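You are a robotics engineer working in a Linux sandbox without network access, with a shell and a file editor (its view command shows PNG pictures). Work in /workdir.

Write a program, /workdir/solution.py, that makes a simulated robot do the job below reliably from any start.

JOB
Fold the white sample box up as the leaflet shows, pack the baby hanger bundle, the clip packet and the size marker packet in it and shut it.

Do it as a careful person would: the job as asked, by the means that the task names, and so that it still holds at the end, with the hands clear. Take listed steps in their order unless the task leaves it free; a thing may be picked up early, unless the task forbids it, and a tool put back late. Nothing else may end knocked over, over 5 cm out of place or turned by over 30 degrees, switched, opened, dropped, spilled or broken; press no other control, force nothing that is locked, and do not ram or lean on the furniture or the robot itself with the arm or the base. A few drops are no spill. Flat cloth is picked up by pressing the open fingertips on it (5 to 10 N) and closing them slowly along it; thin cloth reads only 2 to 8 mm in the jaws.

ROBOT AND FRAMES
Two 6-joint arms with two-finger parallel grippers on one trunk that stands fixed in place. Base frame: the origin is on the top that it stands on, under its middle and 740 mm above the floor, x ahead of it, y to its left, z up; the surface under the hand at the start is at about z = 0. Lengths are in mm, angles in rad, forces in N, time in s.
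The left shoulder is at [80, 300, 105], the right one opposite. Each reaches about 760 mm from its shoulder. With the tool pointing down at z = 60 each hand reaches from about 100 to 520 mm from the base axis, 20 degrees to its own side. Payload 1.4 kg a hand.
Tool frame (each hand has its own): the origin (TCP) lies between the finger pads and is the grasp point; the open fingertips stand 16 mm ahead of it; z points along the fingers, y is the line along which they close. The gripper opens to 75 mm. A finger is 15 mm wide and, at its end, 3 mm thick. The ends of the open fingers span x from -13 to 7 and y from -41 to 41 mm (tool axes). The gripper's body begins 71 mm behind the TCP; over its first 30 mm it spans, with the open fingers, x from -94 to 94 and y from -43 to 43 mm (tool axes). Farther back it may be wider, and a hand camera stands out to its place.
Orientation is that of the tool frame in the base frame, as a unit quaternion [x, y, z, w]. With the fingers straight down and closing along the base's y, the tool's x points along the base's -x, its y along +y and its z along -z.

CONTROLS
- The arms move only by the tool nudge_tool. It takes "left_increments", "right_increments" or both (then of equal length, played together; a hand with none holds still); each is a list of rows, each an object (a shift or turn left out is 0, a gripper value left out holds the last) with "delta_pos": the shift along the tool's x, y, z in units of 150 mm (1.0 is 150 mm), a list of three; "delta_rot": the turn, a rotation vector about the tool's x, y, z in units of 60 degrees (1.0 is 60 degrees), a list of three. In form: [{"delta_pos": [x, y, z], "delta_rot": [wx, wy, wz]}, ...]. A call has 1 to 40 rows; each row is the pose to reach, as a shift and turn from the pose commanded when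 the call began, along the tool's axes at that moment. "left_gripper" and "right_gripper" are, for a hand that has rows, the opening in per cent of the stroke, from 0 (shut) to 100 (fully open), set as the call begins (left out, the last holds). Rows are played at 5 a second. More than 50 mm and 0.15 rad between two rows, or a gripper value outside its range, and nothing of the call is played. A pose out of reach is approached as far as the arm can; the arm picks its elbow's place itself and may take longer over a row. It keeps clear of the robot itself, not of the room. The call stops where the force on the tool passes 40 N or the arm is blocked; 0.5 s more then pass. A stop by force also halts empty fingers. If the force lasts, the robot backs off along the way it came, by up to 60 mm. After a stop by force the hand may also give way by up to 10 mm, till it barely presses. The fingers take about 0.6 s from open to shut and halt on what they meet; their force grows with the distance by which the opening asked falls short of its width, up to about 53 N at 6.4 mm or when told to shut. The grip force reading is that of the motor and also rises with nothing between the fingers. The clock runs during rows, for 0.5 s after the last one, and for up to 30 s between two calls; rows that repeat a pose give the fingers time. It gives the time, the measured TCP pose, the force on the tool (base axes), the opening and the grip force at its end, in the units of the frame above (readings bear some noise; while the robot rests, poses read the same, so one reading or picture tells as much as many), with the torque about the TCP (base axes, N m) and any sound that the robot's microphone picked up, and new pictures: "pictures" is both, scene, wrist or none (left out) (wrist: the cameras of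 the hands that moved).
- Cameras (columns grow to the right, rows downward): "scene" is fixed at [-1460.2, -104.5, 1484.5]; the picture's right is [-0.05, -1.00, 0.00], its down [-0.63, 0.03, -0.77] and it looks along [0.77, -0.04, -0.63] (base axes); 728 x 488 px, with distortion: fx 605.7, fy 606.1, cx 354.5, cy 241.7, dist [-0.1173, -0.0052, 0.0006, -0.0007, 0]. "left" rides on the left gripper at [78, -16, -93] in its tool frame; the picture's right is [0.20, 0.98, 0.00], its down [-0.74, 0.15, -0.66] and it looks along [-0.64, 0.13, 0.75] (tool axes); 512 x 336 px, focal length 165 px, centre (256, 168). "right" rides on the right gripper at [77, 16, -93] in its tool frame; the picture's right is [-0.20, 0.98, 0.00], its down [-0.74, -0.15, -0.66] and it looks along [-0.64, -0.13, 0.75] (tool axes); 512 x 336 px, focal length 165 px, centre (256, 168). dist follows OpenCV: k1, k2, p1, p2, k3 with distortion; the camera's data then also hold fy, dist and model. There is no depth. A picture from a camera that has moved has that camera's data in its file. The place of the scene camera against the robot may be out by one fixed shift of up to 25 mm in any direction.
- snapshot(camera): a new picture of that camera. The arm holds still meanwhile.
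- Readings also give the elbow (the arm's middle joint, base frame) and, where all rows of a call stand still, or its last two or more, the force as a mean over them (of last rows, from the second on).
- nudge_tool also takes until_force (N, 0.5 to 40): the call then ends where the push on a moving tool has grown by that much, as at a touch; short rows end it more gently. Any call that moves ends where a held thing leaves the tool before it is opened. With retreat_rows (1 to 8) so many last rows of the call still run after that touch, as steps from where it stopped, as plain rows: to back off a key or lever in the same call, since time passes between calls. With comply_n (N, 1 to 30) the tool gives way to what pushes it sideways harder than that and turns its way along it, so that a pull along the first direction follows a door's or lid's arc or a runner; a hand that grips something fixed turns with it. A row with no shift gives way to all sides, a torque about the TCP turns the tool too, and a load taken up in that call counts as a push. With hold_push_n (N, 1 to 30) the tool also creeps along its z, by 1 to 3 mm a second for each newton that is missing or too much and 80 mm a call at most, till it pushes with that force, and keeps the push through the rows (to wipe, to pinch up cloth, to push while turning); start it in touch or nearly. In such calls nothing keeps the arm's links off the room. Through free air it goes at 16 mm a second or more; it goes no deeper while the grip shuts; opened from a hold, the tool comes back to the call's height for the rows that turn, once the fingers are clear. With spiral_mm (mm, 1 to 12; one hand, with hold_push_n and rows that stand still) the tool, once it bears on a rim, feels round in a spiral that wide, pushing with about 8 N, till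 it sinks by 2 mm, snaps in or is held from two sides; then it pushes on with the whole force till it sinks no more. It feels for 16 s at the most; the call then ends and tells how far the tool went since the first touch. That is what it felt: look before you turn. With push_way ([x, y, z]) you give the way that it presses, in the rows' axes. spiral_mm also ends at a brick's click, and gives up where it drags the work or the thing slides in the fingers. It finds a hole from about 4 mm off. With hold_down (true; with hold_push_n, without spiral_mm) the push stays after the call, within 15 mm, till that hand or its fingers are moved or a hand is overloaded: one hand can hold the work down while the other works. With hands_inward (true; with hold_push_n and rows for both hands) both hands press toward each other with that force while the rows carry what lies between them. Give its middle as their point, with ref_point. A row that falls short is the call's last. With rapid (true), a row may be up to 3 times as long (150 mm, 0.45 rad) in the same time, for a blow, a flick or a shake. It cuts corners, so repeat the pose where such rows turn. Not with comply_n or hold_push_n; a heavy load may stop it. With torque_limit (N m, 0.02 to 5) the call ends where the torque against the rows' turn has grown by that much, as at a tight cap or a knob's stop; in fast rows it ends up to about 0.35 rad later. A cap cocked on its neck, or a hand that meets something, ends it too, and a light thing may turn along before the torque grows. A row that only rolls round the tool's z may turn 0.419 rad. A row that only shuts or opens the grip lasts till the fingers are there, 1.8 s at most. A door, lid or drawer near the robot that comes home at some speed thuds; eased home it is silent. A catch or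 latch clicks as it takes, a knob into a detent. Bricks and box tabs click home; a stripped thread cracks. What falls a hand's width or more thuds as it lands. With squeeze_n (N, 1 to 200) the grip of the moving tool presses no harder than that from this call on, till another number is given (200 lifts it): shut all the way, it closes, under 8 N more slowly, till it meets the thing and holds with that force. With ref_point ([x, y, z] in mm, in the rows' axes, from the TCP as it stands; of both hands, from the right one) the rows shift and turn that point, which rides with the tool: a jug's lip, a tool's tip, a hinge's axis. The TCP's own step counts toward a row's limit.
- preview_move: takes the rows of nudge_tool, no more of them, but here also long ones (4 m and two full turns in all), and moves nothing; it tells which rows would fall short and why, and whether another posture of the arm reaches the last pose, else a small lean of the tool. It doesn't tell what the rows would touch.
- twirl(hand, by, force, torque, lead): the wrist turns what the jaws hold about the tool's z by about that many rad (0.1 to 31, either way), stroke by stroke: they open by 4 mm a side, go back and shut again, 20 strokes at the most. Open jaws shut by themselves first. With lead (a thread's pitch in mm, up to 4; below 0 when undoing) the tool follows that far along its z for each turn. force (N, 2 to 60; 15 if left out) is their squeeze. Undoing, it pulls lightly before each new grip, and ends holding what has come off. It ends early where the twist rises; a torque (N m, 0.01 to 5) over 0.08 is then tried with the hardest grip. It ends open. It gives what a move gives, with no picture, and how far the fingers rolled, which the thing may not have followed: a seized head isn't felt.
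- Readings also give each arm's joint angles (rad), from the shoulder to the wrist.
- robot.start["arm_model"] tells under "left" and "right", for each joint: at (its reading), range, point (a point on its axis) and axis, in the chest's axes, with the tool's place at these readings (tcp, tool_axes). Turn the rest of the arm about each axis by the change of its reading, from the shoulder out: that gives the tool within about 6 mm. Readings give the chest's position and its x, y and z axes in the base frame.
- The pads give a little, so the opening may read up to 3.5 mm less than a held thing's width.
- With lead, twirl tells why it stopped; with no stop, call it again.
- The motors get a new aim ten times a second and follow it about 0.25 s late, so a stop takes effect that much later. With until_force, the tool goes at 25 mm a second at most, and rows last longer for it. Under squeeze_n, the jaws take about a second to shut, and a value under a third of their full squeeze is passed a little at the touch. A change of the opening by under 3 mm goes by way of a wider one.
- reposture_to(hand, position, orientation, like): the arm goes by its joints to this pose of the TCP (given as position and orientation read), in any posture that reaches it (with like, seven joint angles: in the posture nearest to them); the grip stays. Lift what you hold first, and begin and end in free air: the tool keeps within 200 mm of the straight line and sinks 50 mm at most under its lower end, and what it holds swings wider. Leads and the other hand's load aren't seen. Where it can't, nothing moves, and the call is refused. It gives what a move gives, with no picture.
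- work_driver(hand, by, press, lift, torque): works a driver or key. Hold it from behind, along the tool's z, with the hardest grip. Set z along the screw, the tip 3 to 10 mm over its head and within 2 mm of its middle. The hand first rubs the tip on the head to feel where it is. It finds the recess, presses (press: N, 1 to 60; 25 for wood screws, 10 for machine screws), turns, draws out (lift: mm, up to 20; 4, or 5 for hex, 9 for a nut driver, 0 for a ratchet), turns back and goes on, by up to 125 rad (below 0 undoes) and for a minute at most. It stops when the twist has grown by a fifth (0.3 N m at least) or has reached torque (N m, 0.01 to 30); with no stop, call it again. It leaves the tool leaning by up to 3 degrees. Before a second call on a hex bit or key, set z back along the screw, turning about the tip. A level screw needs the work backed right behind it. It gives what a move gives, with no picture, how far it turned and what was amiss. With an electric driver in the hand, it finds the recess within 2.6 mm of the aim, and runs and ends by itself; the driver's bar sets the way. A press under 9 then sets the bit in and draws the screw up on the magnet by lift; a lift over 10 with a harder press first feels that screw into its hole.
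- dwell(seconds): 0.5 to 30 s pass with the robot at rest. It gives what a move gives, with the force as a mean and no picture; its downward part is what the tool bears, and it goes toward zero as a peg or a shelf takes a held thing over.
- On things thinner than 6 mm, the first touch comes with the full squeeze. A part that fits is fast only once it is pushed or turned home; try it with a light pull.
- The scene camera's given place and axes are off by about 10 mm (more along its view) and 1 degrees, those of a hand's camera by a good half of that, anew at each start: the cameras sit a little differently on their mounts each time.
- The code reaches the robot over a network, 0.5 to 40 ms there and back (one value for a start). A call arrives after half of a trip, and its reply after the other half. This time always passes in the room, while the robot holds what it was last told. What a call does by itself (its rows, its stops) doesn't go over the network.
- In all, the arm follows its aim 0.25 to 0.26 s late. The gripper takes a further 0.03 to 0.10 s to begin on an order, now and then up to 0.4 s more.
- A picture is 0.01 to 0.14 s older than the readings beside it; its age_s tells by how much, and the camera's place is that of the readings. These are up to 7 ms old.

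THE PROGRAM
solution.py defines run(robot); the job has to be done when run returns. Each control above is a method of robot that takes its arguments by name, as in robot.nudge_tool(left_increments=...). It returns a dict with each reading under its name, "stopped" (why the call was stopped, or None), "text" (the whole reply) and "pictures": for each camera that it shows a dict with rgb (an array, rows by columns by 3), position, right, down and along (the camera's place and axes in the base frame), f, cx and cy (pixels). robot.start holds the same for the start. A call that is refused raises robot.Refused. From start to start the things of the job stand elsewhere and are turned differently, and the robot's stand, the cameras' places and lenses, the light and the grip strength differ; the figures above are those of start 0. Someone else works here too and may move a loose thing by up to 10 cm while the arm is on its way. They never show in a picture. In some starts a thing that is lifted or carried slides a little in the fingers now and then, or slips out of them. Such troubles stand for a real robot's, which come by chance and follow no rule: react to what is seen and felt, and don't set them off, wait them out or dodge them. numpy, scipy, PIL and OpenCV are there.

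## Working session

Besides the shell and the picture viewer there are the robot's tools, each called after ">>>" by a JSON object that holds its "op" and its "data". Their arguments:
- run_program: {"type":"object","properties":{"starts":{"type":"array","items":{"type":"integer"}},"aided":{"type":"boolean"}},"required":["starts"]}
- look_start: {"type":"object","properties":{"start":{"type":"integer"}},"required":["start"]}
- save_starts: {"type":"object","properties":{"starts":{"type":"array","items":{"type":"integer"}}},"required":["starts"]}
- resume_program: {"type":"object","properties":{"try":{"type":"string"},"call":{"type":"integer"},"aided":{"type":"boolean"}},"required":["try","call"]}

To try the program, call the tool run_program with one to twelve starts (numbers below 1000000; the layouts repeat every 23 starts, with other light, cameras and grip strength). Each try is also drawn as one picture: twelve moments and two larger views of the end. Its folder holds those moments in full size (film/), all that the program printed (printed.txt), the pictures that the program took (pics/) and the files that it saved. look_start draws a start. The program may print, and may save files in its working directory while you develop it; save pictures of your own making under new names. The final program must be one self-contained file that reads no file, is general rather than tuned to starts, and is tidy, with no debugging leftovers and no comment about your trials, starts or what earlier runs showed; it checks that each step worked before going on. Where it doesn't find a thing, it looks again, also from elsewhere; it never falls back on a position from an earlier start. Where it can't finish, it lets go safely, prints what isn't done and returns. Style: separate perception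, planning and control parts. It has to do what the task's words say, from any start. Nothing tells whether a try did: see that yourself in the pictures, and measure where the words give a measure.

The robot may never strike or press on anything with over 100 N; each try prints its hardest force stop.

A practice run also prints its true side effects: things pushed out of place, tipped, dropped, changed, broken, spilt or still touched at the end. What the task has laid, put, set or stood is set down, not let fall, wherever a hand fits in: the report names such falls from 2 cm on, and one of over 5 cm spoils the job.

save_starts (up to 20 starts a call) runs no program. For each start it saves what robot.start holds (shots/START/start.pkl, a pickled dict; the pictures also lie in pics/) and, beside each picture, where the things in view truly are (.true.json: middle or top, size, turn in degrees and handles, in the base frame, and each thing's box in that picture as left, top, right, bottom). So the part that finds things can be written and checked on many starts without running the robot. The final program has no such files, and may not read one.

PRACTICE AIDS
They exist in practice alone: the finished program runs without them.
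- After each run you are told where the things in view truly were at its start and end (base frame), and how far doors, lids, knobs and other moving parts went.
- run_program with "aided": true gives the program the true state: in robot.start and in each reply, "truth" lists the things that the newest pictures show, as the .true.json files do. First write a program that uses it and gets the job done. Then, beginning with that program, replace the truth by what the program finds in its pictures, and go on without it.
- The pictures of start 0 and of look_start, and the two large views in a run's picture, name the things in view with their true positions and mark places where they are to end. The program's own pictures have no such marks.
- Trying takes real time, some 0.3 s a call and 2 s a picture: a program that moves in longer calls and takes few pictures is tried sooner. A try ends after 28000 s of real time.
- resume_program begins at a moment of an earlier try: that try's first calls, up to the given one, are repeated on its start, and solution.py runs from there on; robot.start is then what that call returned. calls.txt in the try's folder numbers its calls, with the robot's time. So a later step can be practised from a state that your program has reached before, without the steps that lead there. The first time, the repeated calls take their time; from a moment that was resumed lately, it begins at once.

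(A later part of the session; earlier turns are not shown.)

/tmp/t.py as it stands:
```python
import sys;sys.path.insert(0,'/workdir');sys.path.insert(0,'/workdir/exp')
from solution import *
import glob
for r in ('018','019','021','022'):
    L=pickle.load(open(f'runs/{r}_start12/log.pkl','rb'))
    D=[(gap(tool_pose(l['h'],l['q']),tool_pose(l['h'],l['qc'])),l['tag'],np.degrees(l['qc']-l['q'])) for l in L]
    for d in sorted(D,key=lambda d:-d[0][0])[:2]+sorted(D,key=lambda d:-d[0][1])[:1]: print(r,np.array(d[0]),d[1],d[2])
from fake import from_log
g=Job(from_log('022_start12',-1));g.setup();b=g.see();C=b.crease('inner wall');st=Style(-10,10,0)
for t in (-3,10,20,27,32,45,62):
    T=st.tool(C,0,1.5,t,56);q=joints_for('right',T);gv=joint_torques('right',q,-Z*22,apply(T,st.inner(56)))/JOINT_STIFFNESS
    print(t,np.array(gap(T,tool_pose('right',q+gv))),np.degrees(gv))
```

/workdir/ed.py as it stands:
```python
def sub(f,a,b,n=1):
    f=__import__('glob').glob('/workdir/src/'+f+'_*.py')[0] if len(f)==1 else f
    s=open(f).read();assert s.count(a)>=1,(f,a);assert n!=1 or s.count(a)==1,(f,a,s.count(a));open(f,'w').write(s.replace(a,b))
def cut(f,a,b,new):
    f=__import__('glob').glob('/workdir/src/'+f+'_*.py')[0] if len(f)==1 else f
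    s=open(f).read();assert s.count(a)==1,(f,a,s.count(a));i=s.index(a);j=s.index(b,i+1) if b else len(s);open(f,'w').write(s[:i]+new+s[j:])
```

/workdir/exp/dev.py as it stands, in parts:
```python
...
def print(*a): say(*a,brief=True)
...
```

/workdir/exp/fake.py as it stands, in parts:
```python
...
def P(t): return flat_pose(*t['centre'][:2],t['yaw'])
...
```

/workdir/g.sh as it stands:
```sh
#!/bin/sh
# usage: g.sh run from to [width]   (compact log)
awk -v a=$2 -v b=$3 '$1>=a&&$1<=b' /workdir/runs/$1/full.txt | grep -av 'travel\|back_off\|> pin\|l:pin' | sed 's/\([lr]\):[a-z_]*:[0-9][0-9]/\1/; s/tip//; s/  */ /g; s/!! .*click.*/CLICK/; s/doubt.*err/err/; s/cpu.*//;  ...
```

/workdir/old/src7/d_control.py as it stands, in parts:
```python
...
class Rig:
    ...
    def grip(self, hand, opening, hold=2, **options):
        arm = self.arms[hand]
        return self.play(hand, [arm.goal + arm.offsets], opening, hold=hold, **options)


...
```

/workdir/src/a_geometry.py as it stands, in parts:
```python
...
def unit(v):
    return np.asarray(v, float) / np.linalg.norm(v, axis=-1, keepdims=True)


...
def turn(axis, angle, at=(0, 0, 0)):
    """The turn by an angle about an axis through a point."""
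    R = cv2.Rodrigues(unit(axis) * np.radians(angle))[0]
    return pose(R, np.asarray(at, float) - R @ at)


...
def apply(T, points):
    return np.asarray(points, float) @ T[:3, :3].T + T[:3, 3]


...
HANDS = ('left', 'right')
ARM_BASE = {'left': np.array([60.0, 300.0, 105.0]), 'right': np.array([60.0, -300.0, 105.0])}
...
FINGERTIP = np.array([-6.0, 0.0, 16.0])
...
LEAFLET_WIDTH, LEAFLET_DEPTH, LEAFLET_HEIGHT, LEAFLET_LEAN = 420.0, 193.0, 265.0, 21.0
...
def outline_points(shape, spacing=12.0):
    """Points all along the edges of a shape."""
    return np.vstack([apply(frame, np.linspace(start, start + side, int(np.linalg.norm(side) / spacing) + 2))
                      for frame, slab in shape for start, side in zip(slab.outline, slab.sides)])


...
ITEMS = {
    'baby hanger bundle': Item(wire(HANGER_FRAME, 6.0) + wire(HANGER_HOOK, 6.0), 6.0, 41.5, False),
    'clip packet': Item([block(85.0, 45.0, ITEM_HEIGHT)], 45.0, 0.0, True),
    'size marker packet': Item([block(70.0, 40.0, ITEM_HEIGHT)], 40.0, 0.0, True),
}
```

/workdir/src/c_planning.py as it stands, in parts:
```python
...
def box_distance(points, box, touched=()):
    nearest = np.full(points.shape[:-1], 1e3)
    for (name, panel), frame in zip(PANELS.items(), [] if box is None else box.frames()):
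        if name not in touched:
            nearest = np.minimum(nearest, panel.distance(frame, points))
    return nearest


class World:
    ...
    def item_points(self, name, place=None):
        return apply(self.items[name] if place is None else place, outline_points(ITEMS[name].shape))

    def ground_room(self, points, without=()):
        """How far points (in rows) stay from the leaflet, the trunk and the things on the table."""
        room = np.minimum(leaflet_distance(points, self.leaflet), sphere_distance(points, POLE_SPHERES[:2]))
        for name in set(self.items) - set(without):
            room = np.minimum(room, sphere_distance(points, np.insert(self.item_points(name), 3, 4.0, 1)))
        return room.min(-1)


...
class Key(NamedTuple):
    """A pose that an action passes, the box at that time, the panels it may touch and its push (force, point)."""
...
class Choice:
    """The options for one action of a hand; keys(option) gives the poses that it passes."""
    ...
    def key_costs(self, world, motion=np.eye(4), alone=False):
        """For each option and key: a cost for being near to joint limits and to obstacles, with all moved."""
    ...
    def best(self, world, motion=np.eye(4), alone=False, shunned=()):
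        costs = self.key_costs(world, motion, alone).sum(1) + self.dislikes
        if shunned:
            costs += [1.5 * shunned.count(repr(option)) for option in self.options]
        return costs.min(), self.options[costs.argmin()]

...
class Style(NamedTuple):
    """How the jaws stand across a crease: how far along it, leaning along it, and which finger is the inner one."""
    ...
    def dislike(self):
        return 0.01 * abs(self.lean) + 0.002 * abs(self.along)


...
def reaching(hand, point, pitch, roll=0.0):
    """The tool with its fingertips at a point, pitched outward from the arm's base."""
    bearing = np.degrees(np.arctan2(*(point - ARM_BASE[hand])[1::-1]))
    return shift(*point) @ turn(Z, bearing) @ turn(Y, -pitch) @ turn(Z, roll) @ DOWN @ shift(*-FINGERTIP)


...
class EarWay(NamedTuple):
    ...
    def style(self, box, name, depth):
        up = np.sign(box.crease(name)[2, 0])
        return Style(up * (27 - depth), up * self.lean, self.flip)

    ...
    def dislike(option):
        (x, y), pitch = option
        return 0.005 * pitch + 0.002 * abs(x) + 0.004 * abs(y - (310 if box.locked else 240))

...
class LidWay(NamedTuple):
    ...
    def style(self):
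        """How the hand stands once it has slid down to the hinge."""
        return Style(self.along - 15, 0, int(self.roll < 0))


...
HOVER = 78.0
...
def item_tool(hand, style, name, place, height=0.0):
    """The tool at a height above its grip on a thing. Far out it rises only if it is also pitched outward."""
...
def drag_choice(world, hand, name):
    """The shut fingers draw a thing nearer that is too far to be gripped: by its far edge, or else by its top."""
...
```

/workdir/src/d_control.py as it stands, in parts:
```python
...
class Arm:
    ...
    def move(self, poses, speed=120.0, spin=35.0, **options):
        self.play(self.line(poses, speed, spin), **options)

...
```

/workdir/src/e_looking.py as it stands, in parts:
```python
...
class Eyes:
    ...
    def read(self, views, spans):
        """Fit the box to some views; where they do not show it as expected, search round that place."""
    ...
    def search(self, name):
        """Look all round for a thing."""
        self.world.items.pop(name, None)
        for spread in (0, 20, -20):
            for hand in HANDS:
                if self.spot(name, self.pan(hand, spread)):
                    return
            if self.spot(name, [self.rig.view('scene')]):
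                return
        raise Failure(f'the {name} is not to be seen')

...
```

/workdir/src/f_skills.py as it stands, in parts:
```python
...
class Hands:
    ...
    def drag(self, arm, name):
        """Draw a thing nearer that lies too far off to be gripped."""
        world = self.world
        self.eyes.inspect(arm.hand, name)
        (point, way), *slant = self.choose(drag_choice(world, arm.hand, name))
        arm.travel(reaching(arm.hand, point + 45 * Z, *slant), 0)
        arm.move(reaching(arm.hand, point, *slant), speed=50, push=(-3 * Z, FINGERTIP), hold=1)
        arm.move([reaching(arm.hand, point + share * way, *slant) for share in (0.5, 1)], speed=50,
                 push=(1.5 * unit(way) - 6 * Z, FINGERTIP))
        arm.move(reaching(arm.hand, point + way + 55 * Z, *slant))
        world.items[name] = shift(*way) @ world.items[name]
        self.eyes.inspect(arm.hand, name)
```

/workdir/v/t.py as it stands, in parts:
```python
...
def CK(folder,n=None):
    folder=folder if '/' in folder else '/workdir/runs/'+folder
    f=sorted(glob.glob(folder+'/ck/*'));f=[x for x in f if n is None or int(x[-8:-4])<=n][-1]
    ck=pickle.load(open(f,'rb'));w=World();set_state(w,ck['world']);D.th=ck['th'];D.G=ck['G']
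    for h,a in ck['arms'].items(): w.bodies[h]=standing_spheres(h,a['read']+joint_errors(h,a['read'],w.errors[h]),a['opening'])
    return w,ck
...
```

```bash
cd /workdir && grep -a "baby hanger" runs/071_start44/full.txt | head -12 | cut -c1-110; ./g.sh 071_start33 926 940 170 | grep -av "spot"; ./g.sh 071_start33 963 968 170; ./g.sh 071_start33 997 1002 170; grep -a "clip packet" runs/071_start33/full.txt | head -3| cut -c1-110; sed -n '/^PACKED/,$p' src/c_planning.py; grep -n "^ITEMS" -B12 -A8 src/a_geometry.py | cut -c1-170
```

```text
74    spot baby hanger bundle True (-31 180 35) err(-0.4 -2.8 -3.1)
899  > transfer left baby hanger bundle  
902    check baby hanger bundle (-36 180 39) err(-1.8 1.6 0.5)
906  > transfer left baby hanger bundle  
909    check baby hanger bundle (-34 180 39) err(-1.4 -0.4 0.5)
913  > transfer left baby hanger bundle  
916    check baby hanger bundle (-34 180 39) err(-1.4 -0.4 0.5)
920  > transfer left baby hanger bundle  
923    check baby hanger bundle (-35 180 39) err(-1.7 0.8 0.5)
927  > transfer left baby hanger bundle  
930    check baby hanger bundle (-34 180 39) err(-0.9 0.1 0.5)
934  > transfer left baby hanger bundle  
926 > drag left clip packet
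929 check clip packet (415 410 97) err(2.7 4.2 -2.0)
929 choice 5.0 ((array([583.1, 17.5, 17. ]), array([-101.4, 136.4, 0. ])), 44, 0)
931 l33 [426 233 24] e[0 2 7]0d F[1 0 8] g0.1 
932 l34 [423 264 9] e[0 0 0]0d F[-1 4 0] g0.1 
932 trying again, as a move was stopped in row 6 (left hand): the force on the tool passed its limit at 40 N (the readings are from after the stop)
932 > rest right
932 > drag left clip packet
935 check clip packet (427 417 98) err(-0.6 3.7 0.4)
935 choice 4.7 ((array([597.1, 13.6, 17. ]), array([-102.1, 135.9, 0. ])), 44, 0)
937 l33 [437 212 25] e[2 -7 7]2d F[1 -3 6] g0.1 
938 l34 [423 388 7] e[-6 -1 -10]2d F[2 -7 3] g0.1 
939 l36 [432 387 72] e[3 -2 0]0d F[0 -1 -3] g0.1 
963 spot clip packet True (437 422 100) err(-8.3 -4.0 3.0)
963 check clip packet (437 422 100) err(-8.3 -4.0 3.0)
963 choice 1.0 ((array([607.5, 11.2, 17. ]), array([-102.8, 135.4, 0. ])), 44, 0)
965 l33 [445 205 25] e[3 -7 8]2d F[1 -2 5] g0.2 
966 l34 [428 380 7] e[-7 -1 -10]2d F[2 -7 3] g0.2 
967 l36 [439 376 77] e[3 -5 4]2d F[0 0 -2] g0.2 
997 check clip packet (486 440 92) err(-2.9 6.5 0.6)
997 choice 7.8 ((array([689.4, -8.8, 8. ]), array([-50.4, 21.9, 0. ])), 52, 95)
999 l33 [495 152 13] e[-3 3 5]1d F[0 1 5] g0.0 
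1000 l34 [470 196 11] e[1 1 3]1d F[4 -8 6] g0.0 
1001 l36 [467 199 55] e[-2 4 -8]1d F[0 0 -2] g0.0 
75    spot clip packet True (404 412 94) err(-6.3 -1.4 -4.9)
926  > drag left clip packet
929    check clip packet (415 410 97) err(2.7 4.2 -2.0)
PACKED = {'baby hanger bundle': [flat_pose(0, 21, 0)],
          'clip packet': [flat_pose(56, -27, yaw) for yaw in (90, -90)],
          'size marker packet': [flat_pose(-56, -27, yaw) for yaw in (90, -90)]}
HOVER = 78.0


def packed_places(box, name):
    return [box.place @ shift(z=CARD) @ place for place in PACKED[name]]


def item_tool(hand, style, name, place, height=0.0):
    """The tool at a height above its grip on a thing. Far out it rises only if it is also pitched outward."""
    tool = style.tool(place @ shift(y=ITEMS[name].grip_y), 0, 2.5 + height)
    tip = apply(tool, FINGERTIP)
    outward = (tip - ARM_BASE[hand]) * (1, 1, 0)
    pitch = np.clip((np.linalg.norm(outward) - 420) / 5, 0, 15) * height / HOVER
    return turn(np.cross(outward, Z), pitch, tip) @ tool


def item_opening(name):
    return min(STROKE, ITEMS[name].width + 28)


def transfer_choice(world, hand, name, start, targets, dislikes=None):
    """The hand takes a thing at one place and sets it down at one of the targets, with the same grip."""
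    dislikes = np.zeros(len(targets)) if dislikes is None else dislikes
    grips = [Style(0, lean, flip) for lean in (-38, -25, -12, 0, 12, 25) for flip in (0, 1)]
    grips = [style._replace(lean=-style.lean) if style.flip else style for style in grips]
    width = ITEMS[name].width
    return Choice(hand, itertools.product(grips, range(len(targets))), lambda option: [
        Key(item_tool(hand, option[0], name, place, height), opening, world.box)
        for place, opening in ((start, item_opening(name)), (targets[option[1]], width + 10))
        for height in (HOVER, 0)], lambda option: option[0].dislike() + dislikes[option[1]])


def packing_cost(world, name, start, box):
    """How hard it is for the right hand to bring a thing from a place into a box."""
    world = copy.copy(world)
    world.box = box
    return transfer_choice(world, 'right', name, start, packed_places(box, name)).best(world, alone=True)[0]


def parking_places(world, sights, name, boxes, centre, packing_box):
    """For each turn of a thing the best spots, and their costs: on bare table, clear of the other things and of the
    given boxes, each with its margin, and such that it can be packed from there."""
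    cells = np.moveaxis(np.mgrid[-36:37, -36:37, 0:1], 0, -1).reshape(73, 73, 3)
    points = (centre[:3, 3] + 10 * cells + Z).reshape(-1, 3)
    room = np.min([world.ground_room(points[:, None], [name]) - 25, leaflet_distance(points, world.leaflet) - 50]
                  + [sphere_distance(points, base_spheres(hand)) - 80 for hand in HANDS]
                  + [box_distance(points, box) - margin for box, margin in boxes], 0)
    tight, unseen = np.maximum(0, 15 - room) / 5, 1 - table_share(sights, points[:, None] - Z)
    middles, spots = np.flatnonzero(np.abs(cells).max(-1) <= 25), []
    for yaw in range(0, 360, 30):
        outline = apply(turn(Z, yaw), outline_points(ITEMS[name].shape))
        under = middles[:, None] + np.unique(np.round(outline / 10).astype(int) @ (73, 1, 0))
        grips, base = (points[middles] + apply(turn(Z, yaw), ITEMS[name].grip_y * Y))[:, :2], ARM_BASE['right'][:2]
        costs = (np.linalg.norm(points[middles] - centre[:3, 3], axis=1) / 100 + tight[under].max(1) + 4 * unseen[under].mean(1)
                 + np.maximum(0, np.linalg.norm(grips - base, axis=1) - 440) ** 2 / 300
                 + np.maximum(0, 150 - segment_distance(np.zeros(2), base, grips)) / 15)
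        for _ in range(2):
            place = flat_pose(*points[middles[costs.argmin()], :2], yaw)
            spots.append((place, costs.min() + min(packing_cost(world, name, place, packing_box), 2 * POOR) / 3))
            costs[np.linalg.norm(points[middles] - place[:3, 3], axis=1) < 35] = np.inf
    places, costs = zip(*spots)
    return places, np.array(costs) - min(costs)


def drag_choice(world, hand, name):
    """The shut fingers draw a thing nearer that is too far to be gripped: by its far edge, or else by its top."""
    start, points, item = world.items[name], world.item_points(name), ITEMS[name]
    inward, half = unit((ARM_BASE[hand] - start[:3, 3]) * (1, 1, 0)), np.abs(outline_points(item.shape)).max(0)
    holds = [(apply(start, (0, item.grip_y, ITEM_HEIGHT)), inward)]
    holds += [(apply(start, side * (half + 12) + 8 * Z), -start[:3, :3] @ side) for side in (X, -X, Y, -Y)
              if item.solid and inward @ start[:3, :3] @ side < -0.5]
    drags = [(point, length * apply(turn(Z, angle), way)) for point, way in holds
             for length in (30, 55, 90, 130, 170) for angle in (0, 25, -25)]

    def dislike(option):
        (point, way), pitch, roll = option
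        swept = points + np.linspace(0.3, 1, 5)[:, None, None] * way
        room = min(world.ground_room(swept, [name]).min(), box_distance(swept, world.box).min())
        left = np.linalg.norm((start[:3, 3] + way - ARM_BASE[hand])[:2])
        return (1000 * (room < 10) + max(0.0, 50 - room) / 15 + max(0.0, left - 460) / 25 + 0.01 * (pitch + abs(roll) / 2)
                + 4 * (point[2] == ITEM_HEIGHT) * (1 + (pitch > 40 and roll != 0)))

    return Choice(hand, itertools.product(drags, (20, 32, 44, 52, 60), (0, 60, -60, 95, -95)), lambda option: [
        Key(reaching(hand, option[0][0] + step, *option[1:]), 0, world.box) for step in (45 * Z, 0 * Z, option[0][1])], dislike)
397-
398-class Item(NamedTuple):
399-    """A thing to pack. The jaws close along its y, on a part of the given width whose middle is at grip_y."""
400-    shape: list
401-    width: float
402-    grip_y: float
403-    solid: bool
404-
405-
406-LEAFLET = make_leaflet()
407-HANGER_FRAME = [(0, -5), (80, 23), (87, 32), (82, 41.5), (-82, 41.5), (-87, 32), (-80, 23), (0, -5)]
408-HANGER_HOOK = [(0, -5), (2, -16), (12, -23), (12, -35), (2, -42), (-9, -38), (-13, -29)]
409:ITEMS = {
410-    'baby hanger bundle': Item(wire(HANGER_FRAME, 6.0) + wire(HANGER_HOOK, 6.0), 6.0, 41.5, False),
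411-    'clip packet': Item([block(85.0, 45.0, ITEM_HEIGHT)], 45.0, 0.0, True),
412-    'size marker packet': Item([block(70.0, 40.0, ITEM_HEIGHT)], 40.0, 0.0, True),
413-}
```

```bash
cd /workdir && cat v/h.py - > v/t.py <<'E'
np.set_printoptions(precision=1,suppress=True,linewidth=200)
w,ck=CK('071_start44',903);name='baby hanger bundle';P=w.items[name];print(P[:2,3],np.degrees(np.arctan2(P[1,0],P[0,0])),ARM_BASE)
for hand in HANDS:
  for along in (-60,-30,0,30,60):
    c=Choice(hand,[Style(along,l,f) for l in (-38,-25,-12,0,12,25,38) for f in (0,1)],lambda s:[Key(item_tool(hand,s,name,P,h),34,w.box) for h in (HOVER,0)],Style.dislike)
    print(hand,along,c.best(w,alone=True))
w,ck=CK('071_start33',930);name='clip packet';print({k:v[:2,3] for k,v in w.items.items()},w.leaflet[:2,3],np.degrees(np.arctan2(w.leaflet[1,0],w.leaflet[0,0])),LEAFLET_WIDTH,LEAFLET_DEPTH,LEAFLET_HEIGHT)
c=drag_choice(w,'left',name);K=c.key_costs(w)
T=K.sum(1)+c.dislikes
for i in [i for i in np.argsort(T) if c.options[i][0][0][2]<10][:4]: print(c.options[i],K[i],c.dislikes[i])
for hand in HANDS:
    c=Choice(hand,[Style(a,l,f) for a in (-25,0,25) for l in (-50,-38,-25,-12,0,12,25,38,50) for f in (0,1)],lambda s:[Key(item_tool(hand,s,name,w.items[name],h),73,w.box) for h in (HOVER,0)],Style.dislike);print(c.best(w,alone=True))
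E
OPENBLAS_NUM_THREADS=1 python3 v/t.py; ls shots | tr '\n' ' '
```

```text
[100.  153.3] 35.31860385414969 {'left': array([ 60., 300., 105.]), 'right': array([  60., -300.,  105.])}
left -60 (np.float64(1.0466197496850942), Style(along=-60, lean=12, flip=1))
left -30 (np.float64(5.765850320862065), Style(along=-30, lean=0, flip=1))
left 0 (np.float64(12.894802754657976), Style(along=0, lean=25, flip=0))
left 30 (np.float64(16.404238074137446), Style(along=30, lean=12, flip=0))
left 60 (np.float64(16.78754929663399), Style(along=60, lean=-12, flip=1))
right -60 (np.float64(61.223427830017904), Style(along=-60, lean=-12, flip=0))
right -30 (np.float64(62.92694770874786), Style(along=-30, lean=-12, flip=0))
right 0 (np.float64(59.83066808938685), Style(along=0, lean=-12, flip=0))
right 30 (np.float64(51.19896740433851), Style(along=30, lean=-12, flip=0))
right 60 (np.float64(54.243403544810455), Style(along=60, lean=-25, flip=0))
{'clip packet': array([576.1,  25.5]), 'size marker packet': array([251.2,  46.3]), 'baby hanger bundle': array([ 354.6, -399.9])} [ 477.5 -153.9] -47.17563665054593 420.0 193.0 265.0
((array([610.5,  27.9,   8. ]), array([-84. ,  32.3,   0. ])), 44, 0) [0.  0.8 0.7] 4.262511753101556
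((array([610.5,  27.9,   8. ]), array([-51.3,  19.7,   0. ])), 44, 0) [0.  0.8 0.7] 4.619989691282238
((array([610.5,  27.9,   8. ]), array([-28. ,  10.8,   0. ])), 44, 0) [0.  0.8 0.8] 4.876376450245903
((array([610.5,  27.9,   8. ]), array([-29.9,  -2.1,   0. ])), 44, 0) [0.  0.8 0.8] 5.73432067430322
(np.float64(5.764937923144186), Style(along=25, lean=38, flip=0))
(np.float64(89.93434620777892), Style(along=-25, lean=-50, flip=1))
0 1 10 11 12 13 14 15 16 17 18 19 2 20 21 22 23 24 25 26 27 28 29 3 30 31 32 33 34 35 36 37 38 39 4 5 6 7 8 9 
```

```bash
cd /workdir && python3 - <<'E'
from ed import *
sub('c','''    """The hand takes a thing at one place and sets it down at one of the targets, with the same grip."""
    dislikes = np.zeros(len(targets)) if dislikes is None else dislikes
    grips = [Style(0, lean, flip) for lean in (-38, -25, -12, 0, 12, 25) for flip in (0, 1)]
    grips = [style._replace(lean=-style.lean) if style.flip else style for style in grips]
    width = ITEMS[name].width
''','''    """The hand takes a thing at one place, by its middle or else near an end, and sets it down at one of the targets."""
    dislikes = np.zeros(len(targets)) if dislikes is None else dislikes
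    width, end = ITEMS[name].width, round(0.6 * outline_points(ITEMS[name].shape)[:, 0].max())
    grips = [Style(along, -lean if flip else lean, flip)
             for along in (0, -end, end) for lean in (-38, -25, -12, 0, 12, 25) for flip in (0, 1)]
''')
sub('c','''        for height in (HOVER, 0)], lambda option: option[0].dislike() + dislikes[option[1]])''','''        for height in (HOVER, 0)], lambda option: option[0].dislike() + 3 * bool(option[0].along) + dislikes[option[1]])''')
s=open('src/c_planning.py').read();i=s.index('def drag_choice')
open('src/c_planning.py','w').write(s[:i]+'''def drag_choice(world, hand, name):
    """The shut fingers slide a thing that cannot be gripped where it lies: by an edge, or from within its frame."""
    start, points, item = world.items[name], world.item_points(name), ITEMS[name]
    half = np.abs(outline_points(item.shape)).max(0)
    drags = [(apply(start, (side * (half + 12) if item.solid else item.grip_y / 2 * Y) + 8 * Z),
              -length * apply(turn(Z, angle), start[:3, :3] @ side))
             for side in (X, -X, Y, -Y) for length in (35, 60, 90, 130) for angle in (0, 25, -25)]

    def outcome(way):
        swept, end = points + np.linspace(0.3, 1, 5)[:, None, None] * way, start[:3, 3] + way
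        room = min(world.ground_room(swept, [name]).min(), box_distance(swept, world.box).min())
        reach = np.linalg.norm((end - ARM_BASE[hand])[:2])
        return 1000 * (room < 5) + max(0.0, 40 - room) / 15 + max(0.0, reach - 480, 240 - reach, 220 - np.linalg.norm(end)) / 25

    costs = [outcome(way) for _, way in drags]
    options = [(costs[index], *drags[index], pitch, roll)
               for index in np.argsort(costs)[:20] for pitch in (5, 20, 32, 44, 52, 60) for roll in (0, 60, -60, 95, -95)]
    return Choice(hand, options, lambda option: [
        Key(reaching(hand, option[1] + step, *option[3:]), 0, world.box) for step in (45 * Z, 0 * Z, option[2])],
        lambda option: option[0] + 0.01 * (option[3] + abs(option[4]) / 2))
''')
sub('f','''        """Draw a thing nearer that lies too far off to be gripped."""''','''        """Slide a thing to where it can be gripped."""''')
sub('f',"(point, way), *slant = self.choose","_, point, way, *slant = self.choose")
sub('f','''        arm.move(reaching(arm.hand, point, *slant), speed=50, push=(-3 * Z, FINGERTIP), hold=1)
        arm.move([reaching(arm.hand, point + share * way, *slant) for share in (0.5, 1)], speed=50,
                 push=(1.5 * unit(way) - 6 * Z, FINGERTIP))
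        arm.move(reaching(arm.hand, point + way + 55 * Z, *slant))''','''        arm.move(reaching(arm.hand, point, *slant), speed=50, hold=1)
        arm.move([reaching(arm.hand, point + share * way, *slant) for share in (0.5, 1)], speed=50, hold=1)
        arm.move([reaching(arm.hand, point + way - 8 * unit(way) + height * Z, *slant) for height in (2, 55)], speed=70)''')
sub('e','''        self.world.items.pop(name, None)
''','')
E
grep -n "^POOR" src/*; ./g.sh 071_start41 1 9999 150 | grep -a "== \|trying\|FAIL" | tail -12
```

```text
src/c_planning.py:303:POOR = 6.0
1 == 0 find the box and the things t1
74 == 1 make room for the box t120
74 == 2 fold the sides up t120
243 == 3 crease the inner wall t414
329 == 4 fold the front ears in t540
402 == 5 fold the front wall up t676
445 == 6 roll the inner wall over t742
507 == 7 fold the back ears in t849
581 == 8 fold the wings t998
619 trying again, as the size marker packet is not in the hand
651 trying again, as a move fell short
651 FAIL step 8 KeyError('size marker packet') [('fold_wings', 2916), ('make_room', 2858), ('until', 2798), ('repeat', 2789), ('clear', 2852), ('item_
```

```bash
cd /workdir && awk '$1>=596&&$1<=651' runs/071_start41/full.txt | sed 's/\([lr]\):\([a-z_]*\):[0-9]*/\1:\2/; s/tip//; s/  */ /g; s/Style(along=/S(/; s/lean=//; s/flip=//; s/; the commanded.*//; s/ F\[[^]]*\]//' | cut -c1-125 | grep -av "travel.* g7[0-9.]* $"; grep -a "spot" runs/071_start41/full.txt | head -3
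```

```text
603 spot size marker packet False 
615 spot size marker packet False 
617 spot size marker packet True (678 134 -35) err(-5.7 6.0 -1.2)
617 check size marker packet (678 134 -35) err(-5.7 6.0 -1.2)
618 r:transfer [-81 -61 12] e[-6 -11 9]3d g74.7 (605 187 67) bw=-0 ls=90
619 r:transfer [-113 -55 12] e[-1 -13 9]3d g2.4 (615 236 58)
619 trying again, as the size marker packet is not in the hand
619 > back_off right
620 r:back_off [-121 -52 12] e[-5 -13 9]3d g24.3 (616 239 59)
621 r:back_off [-119 -28 44] e[-5 -2 -24]3d g24.4 (612 237 58)
621 > back_off left
621 > rest left
622 > drag right size marker packet
623 r:travel [-124 -71 53] e[-7 1 -17]2d g75.0 (623 236 59)
625 spot size marker packet False err(97.6 44.0 -6.2)
634 spot size marker packet False 
635 r:travel [-506 253 124] e[-1 -7 -1]1d g75.0 (624 232 58)
646 spot size marker packet False 
648 spot size marker packet False 
649 !! left hand out of reach, approached as far as the arm can: row 8 (row 8: the arm would meet the other arm; short by 5.0
651 trying again, as a move fell short
651 > back_off right
651 > back_off left
651 FAIL step 8 KeyError('size marker packet') [('fold_wings', 2916), ('make_room', 2858), ('until', 2798), ('repeat', 2789),
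651 Traceback (most recent call last):
651 sim 1115 real 1995 cpu 133 mem 252
74    spot baby hanger bundle True (84 225 174) err(-1.1 -6.7 -0.3)
74    spot clip packet True (132 444 -92) err(2.4 -0.4 1.3)
74    spot size marker packet True (704 157 -31) err(-3.5 3.2 -0.0)
```

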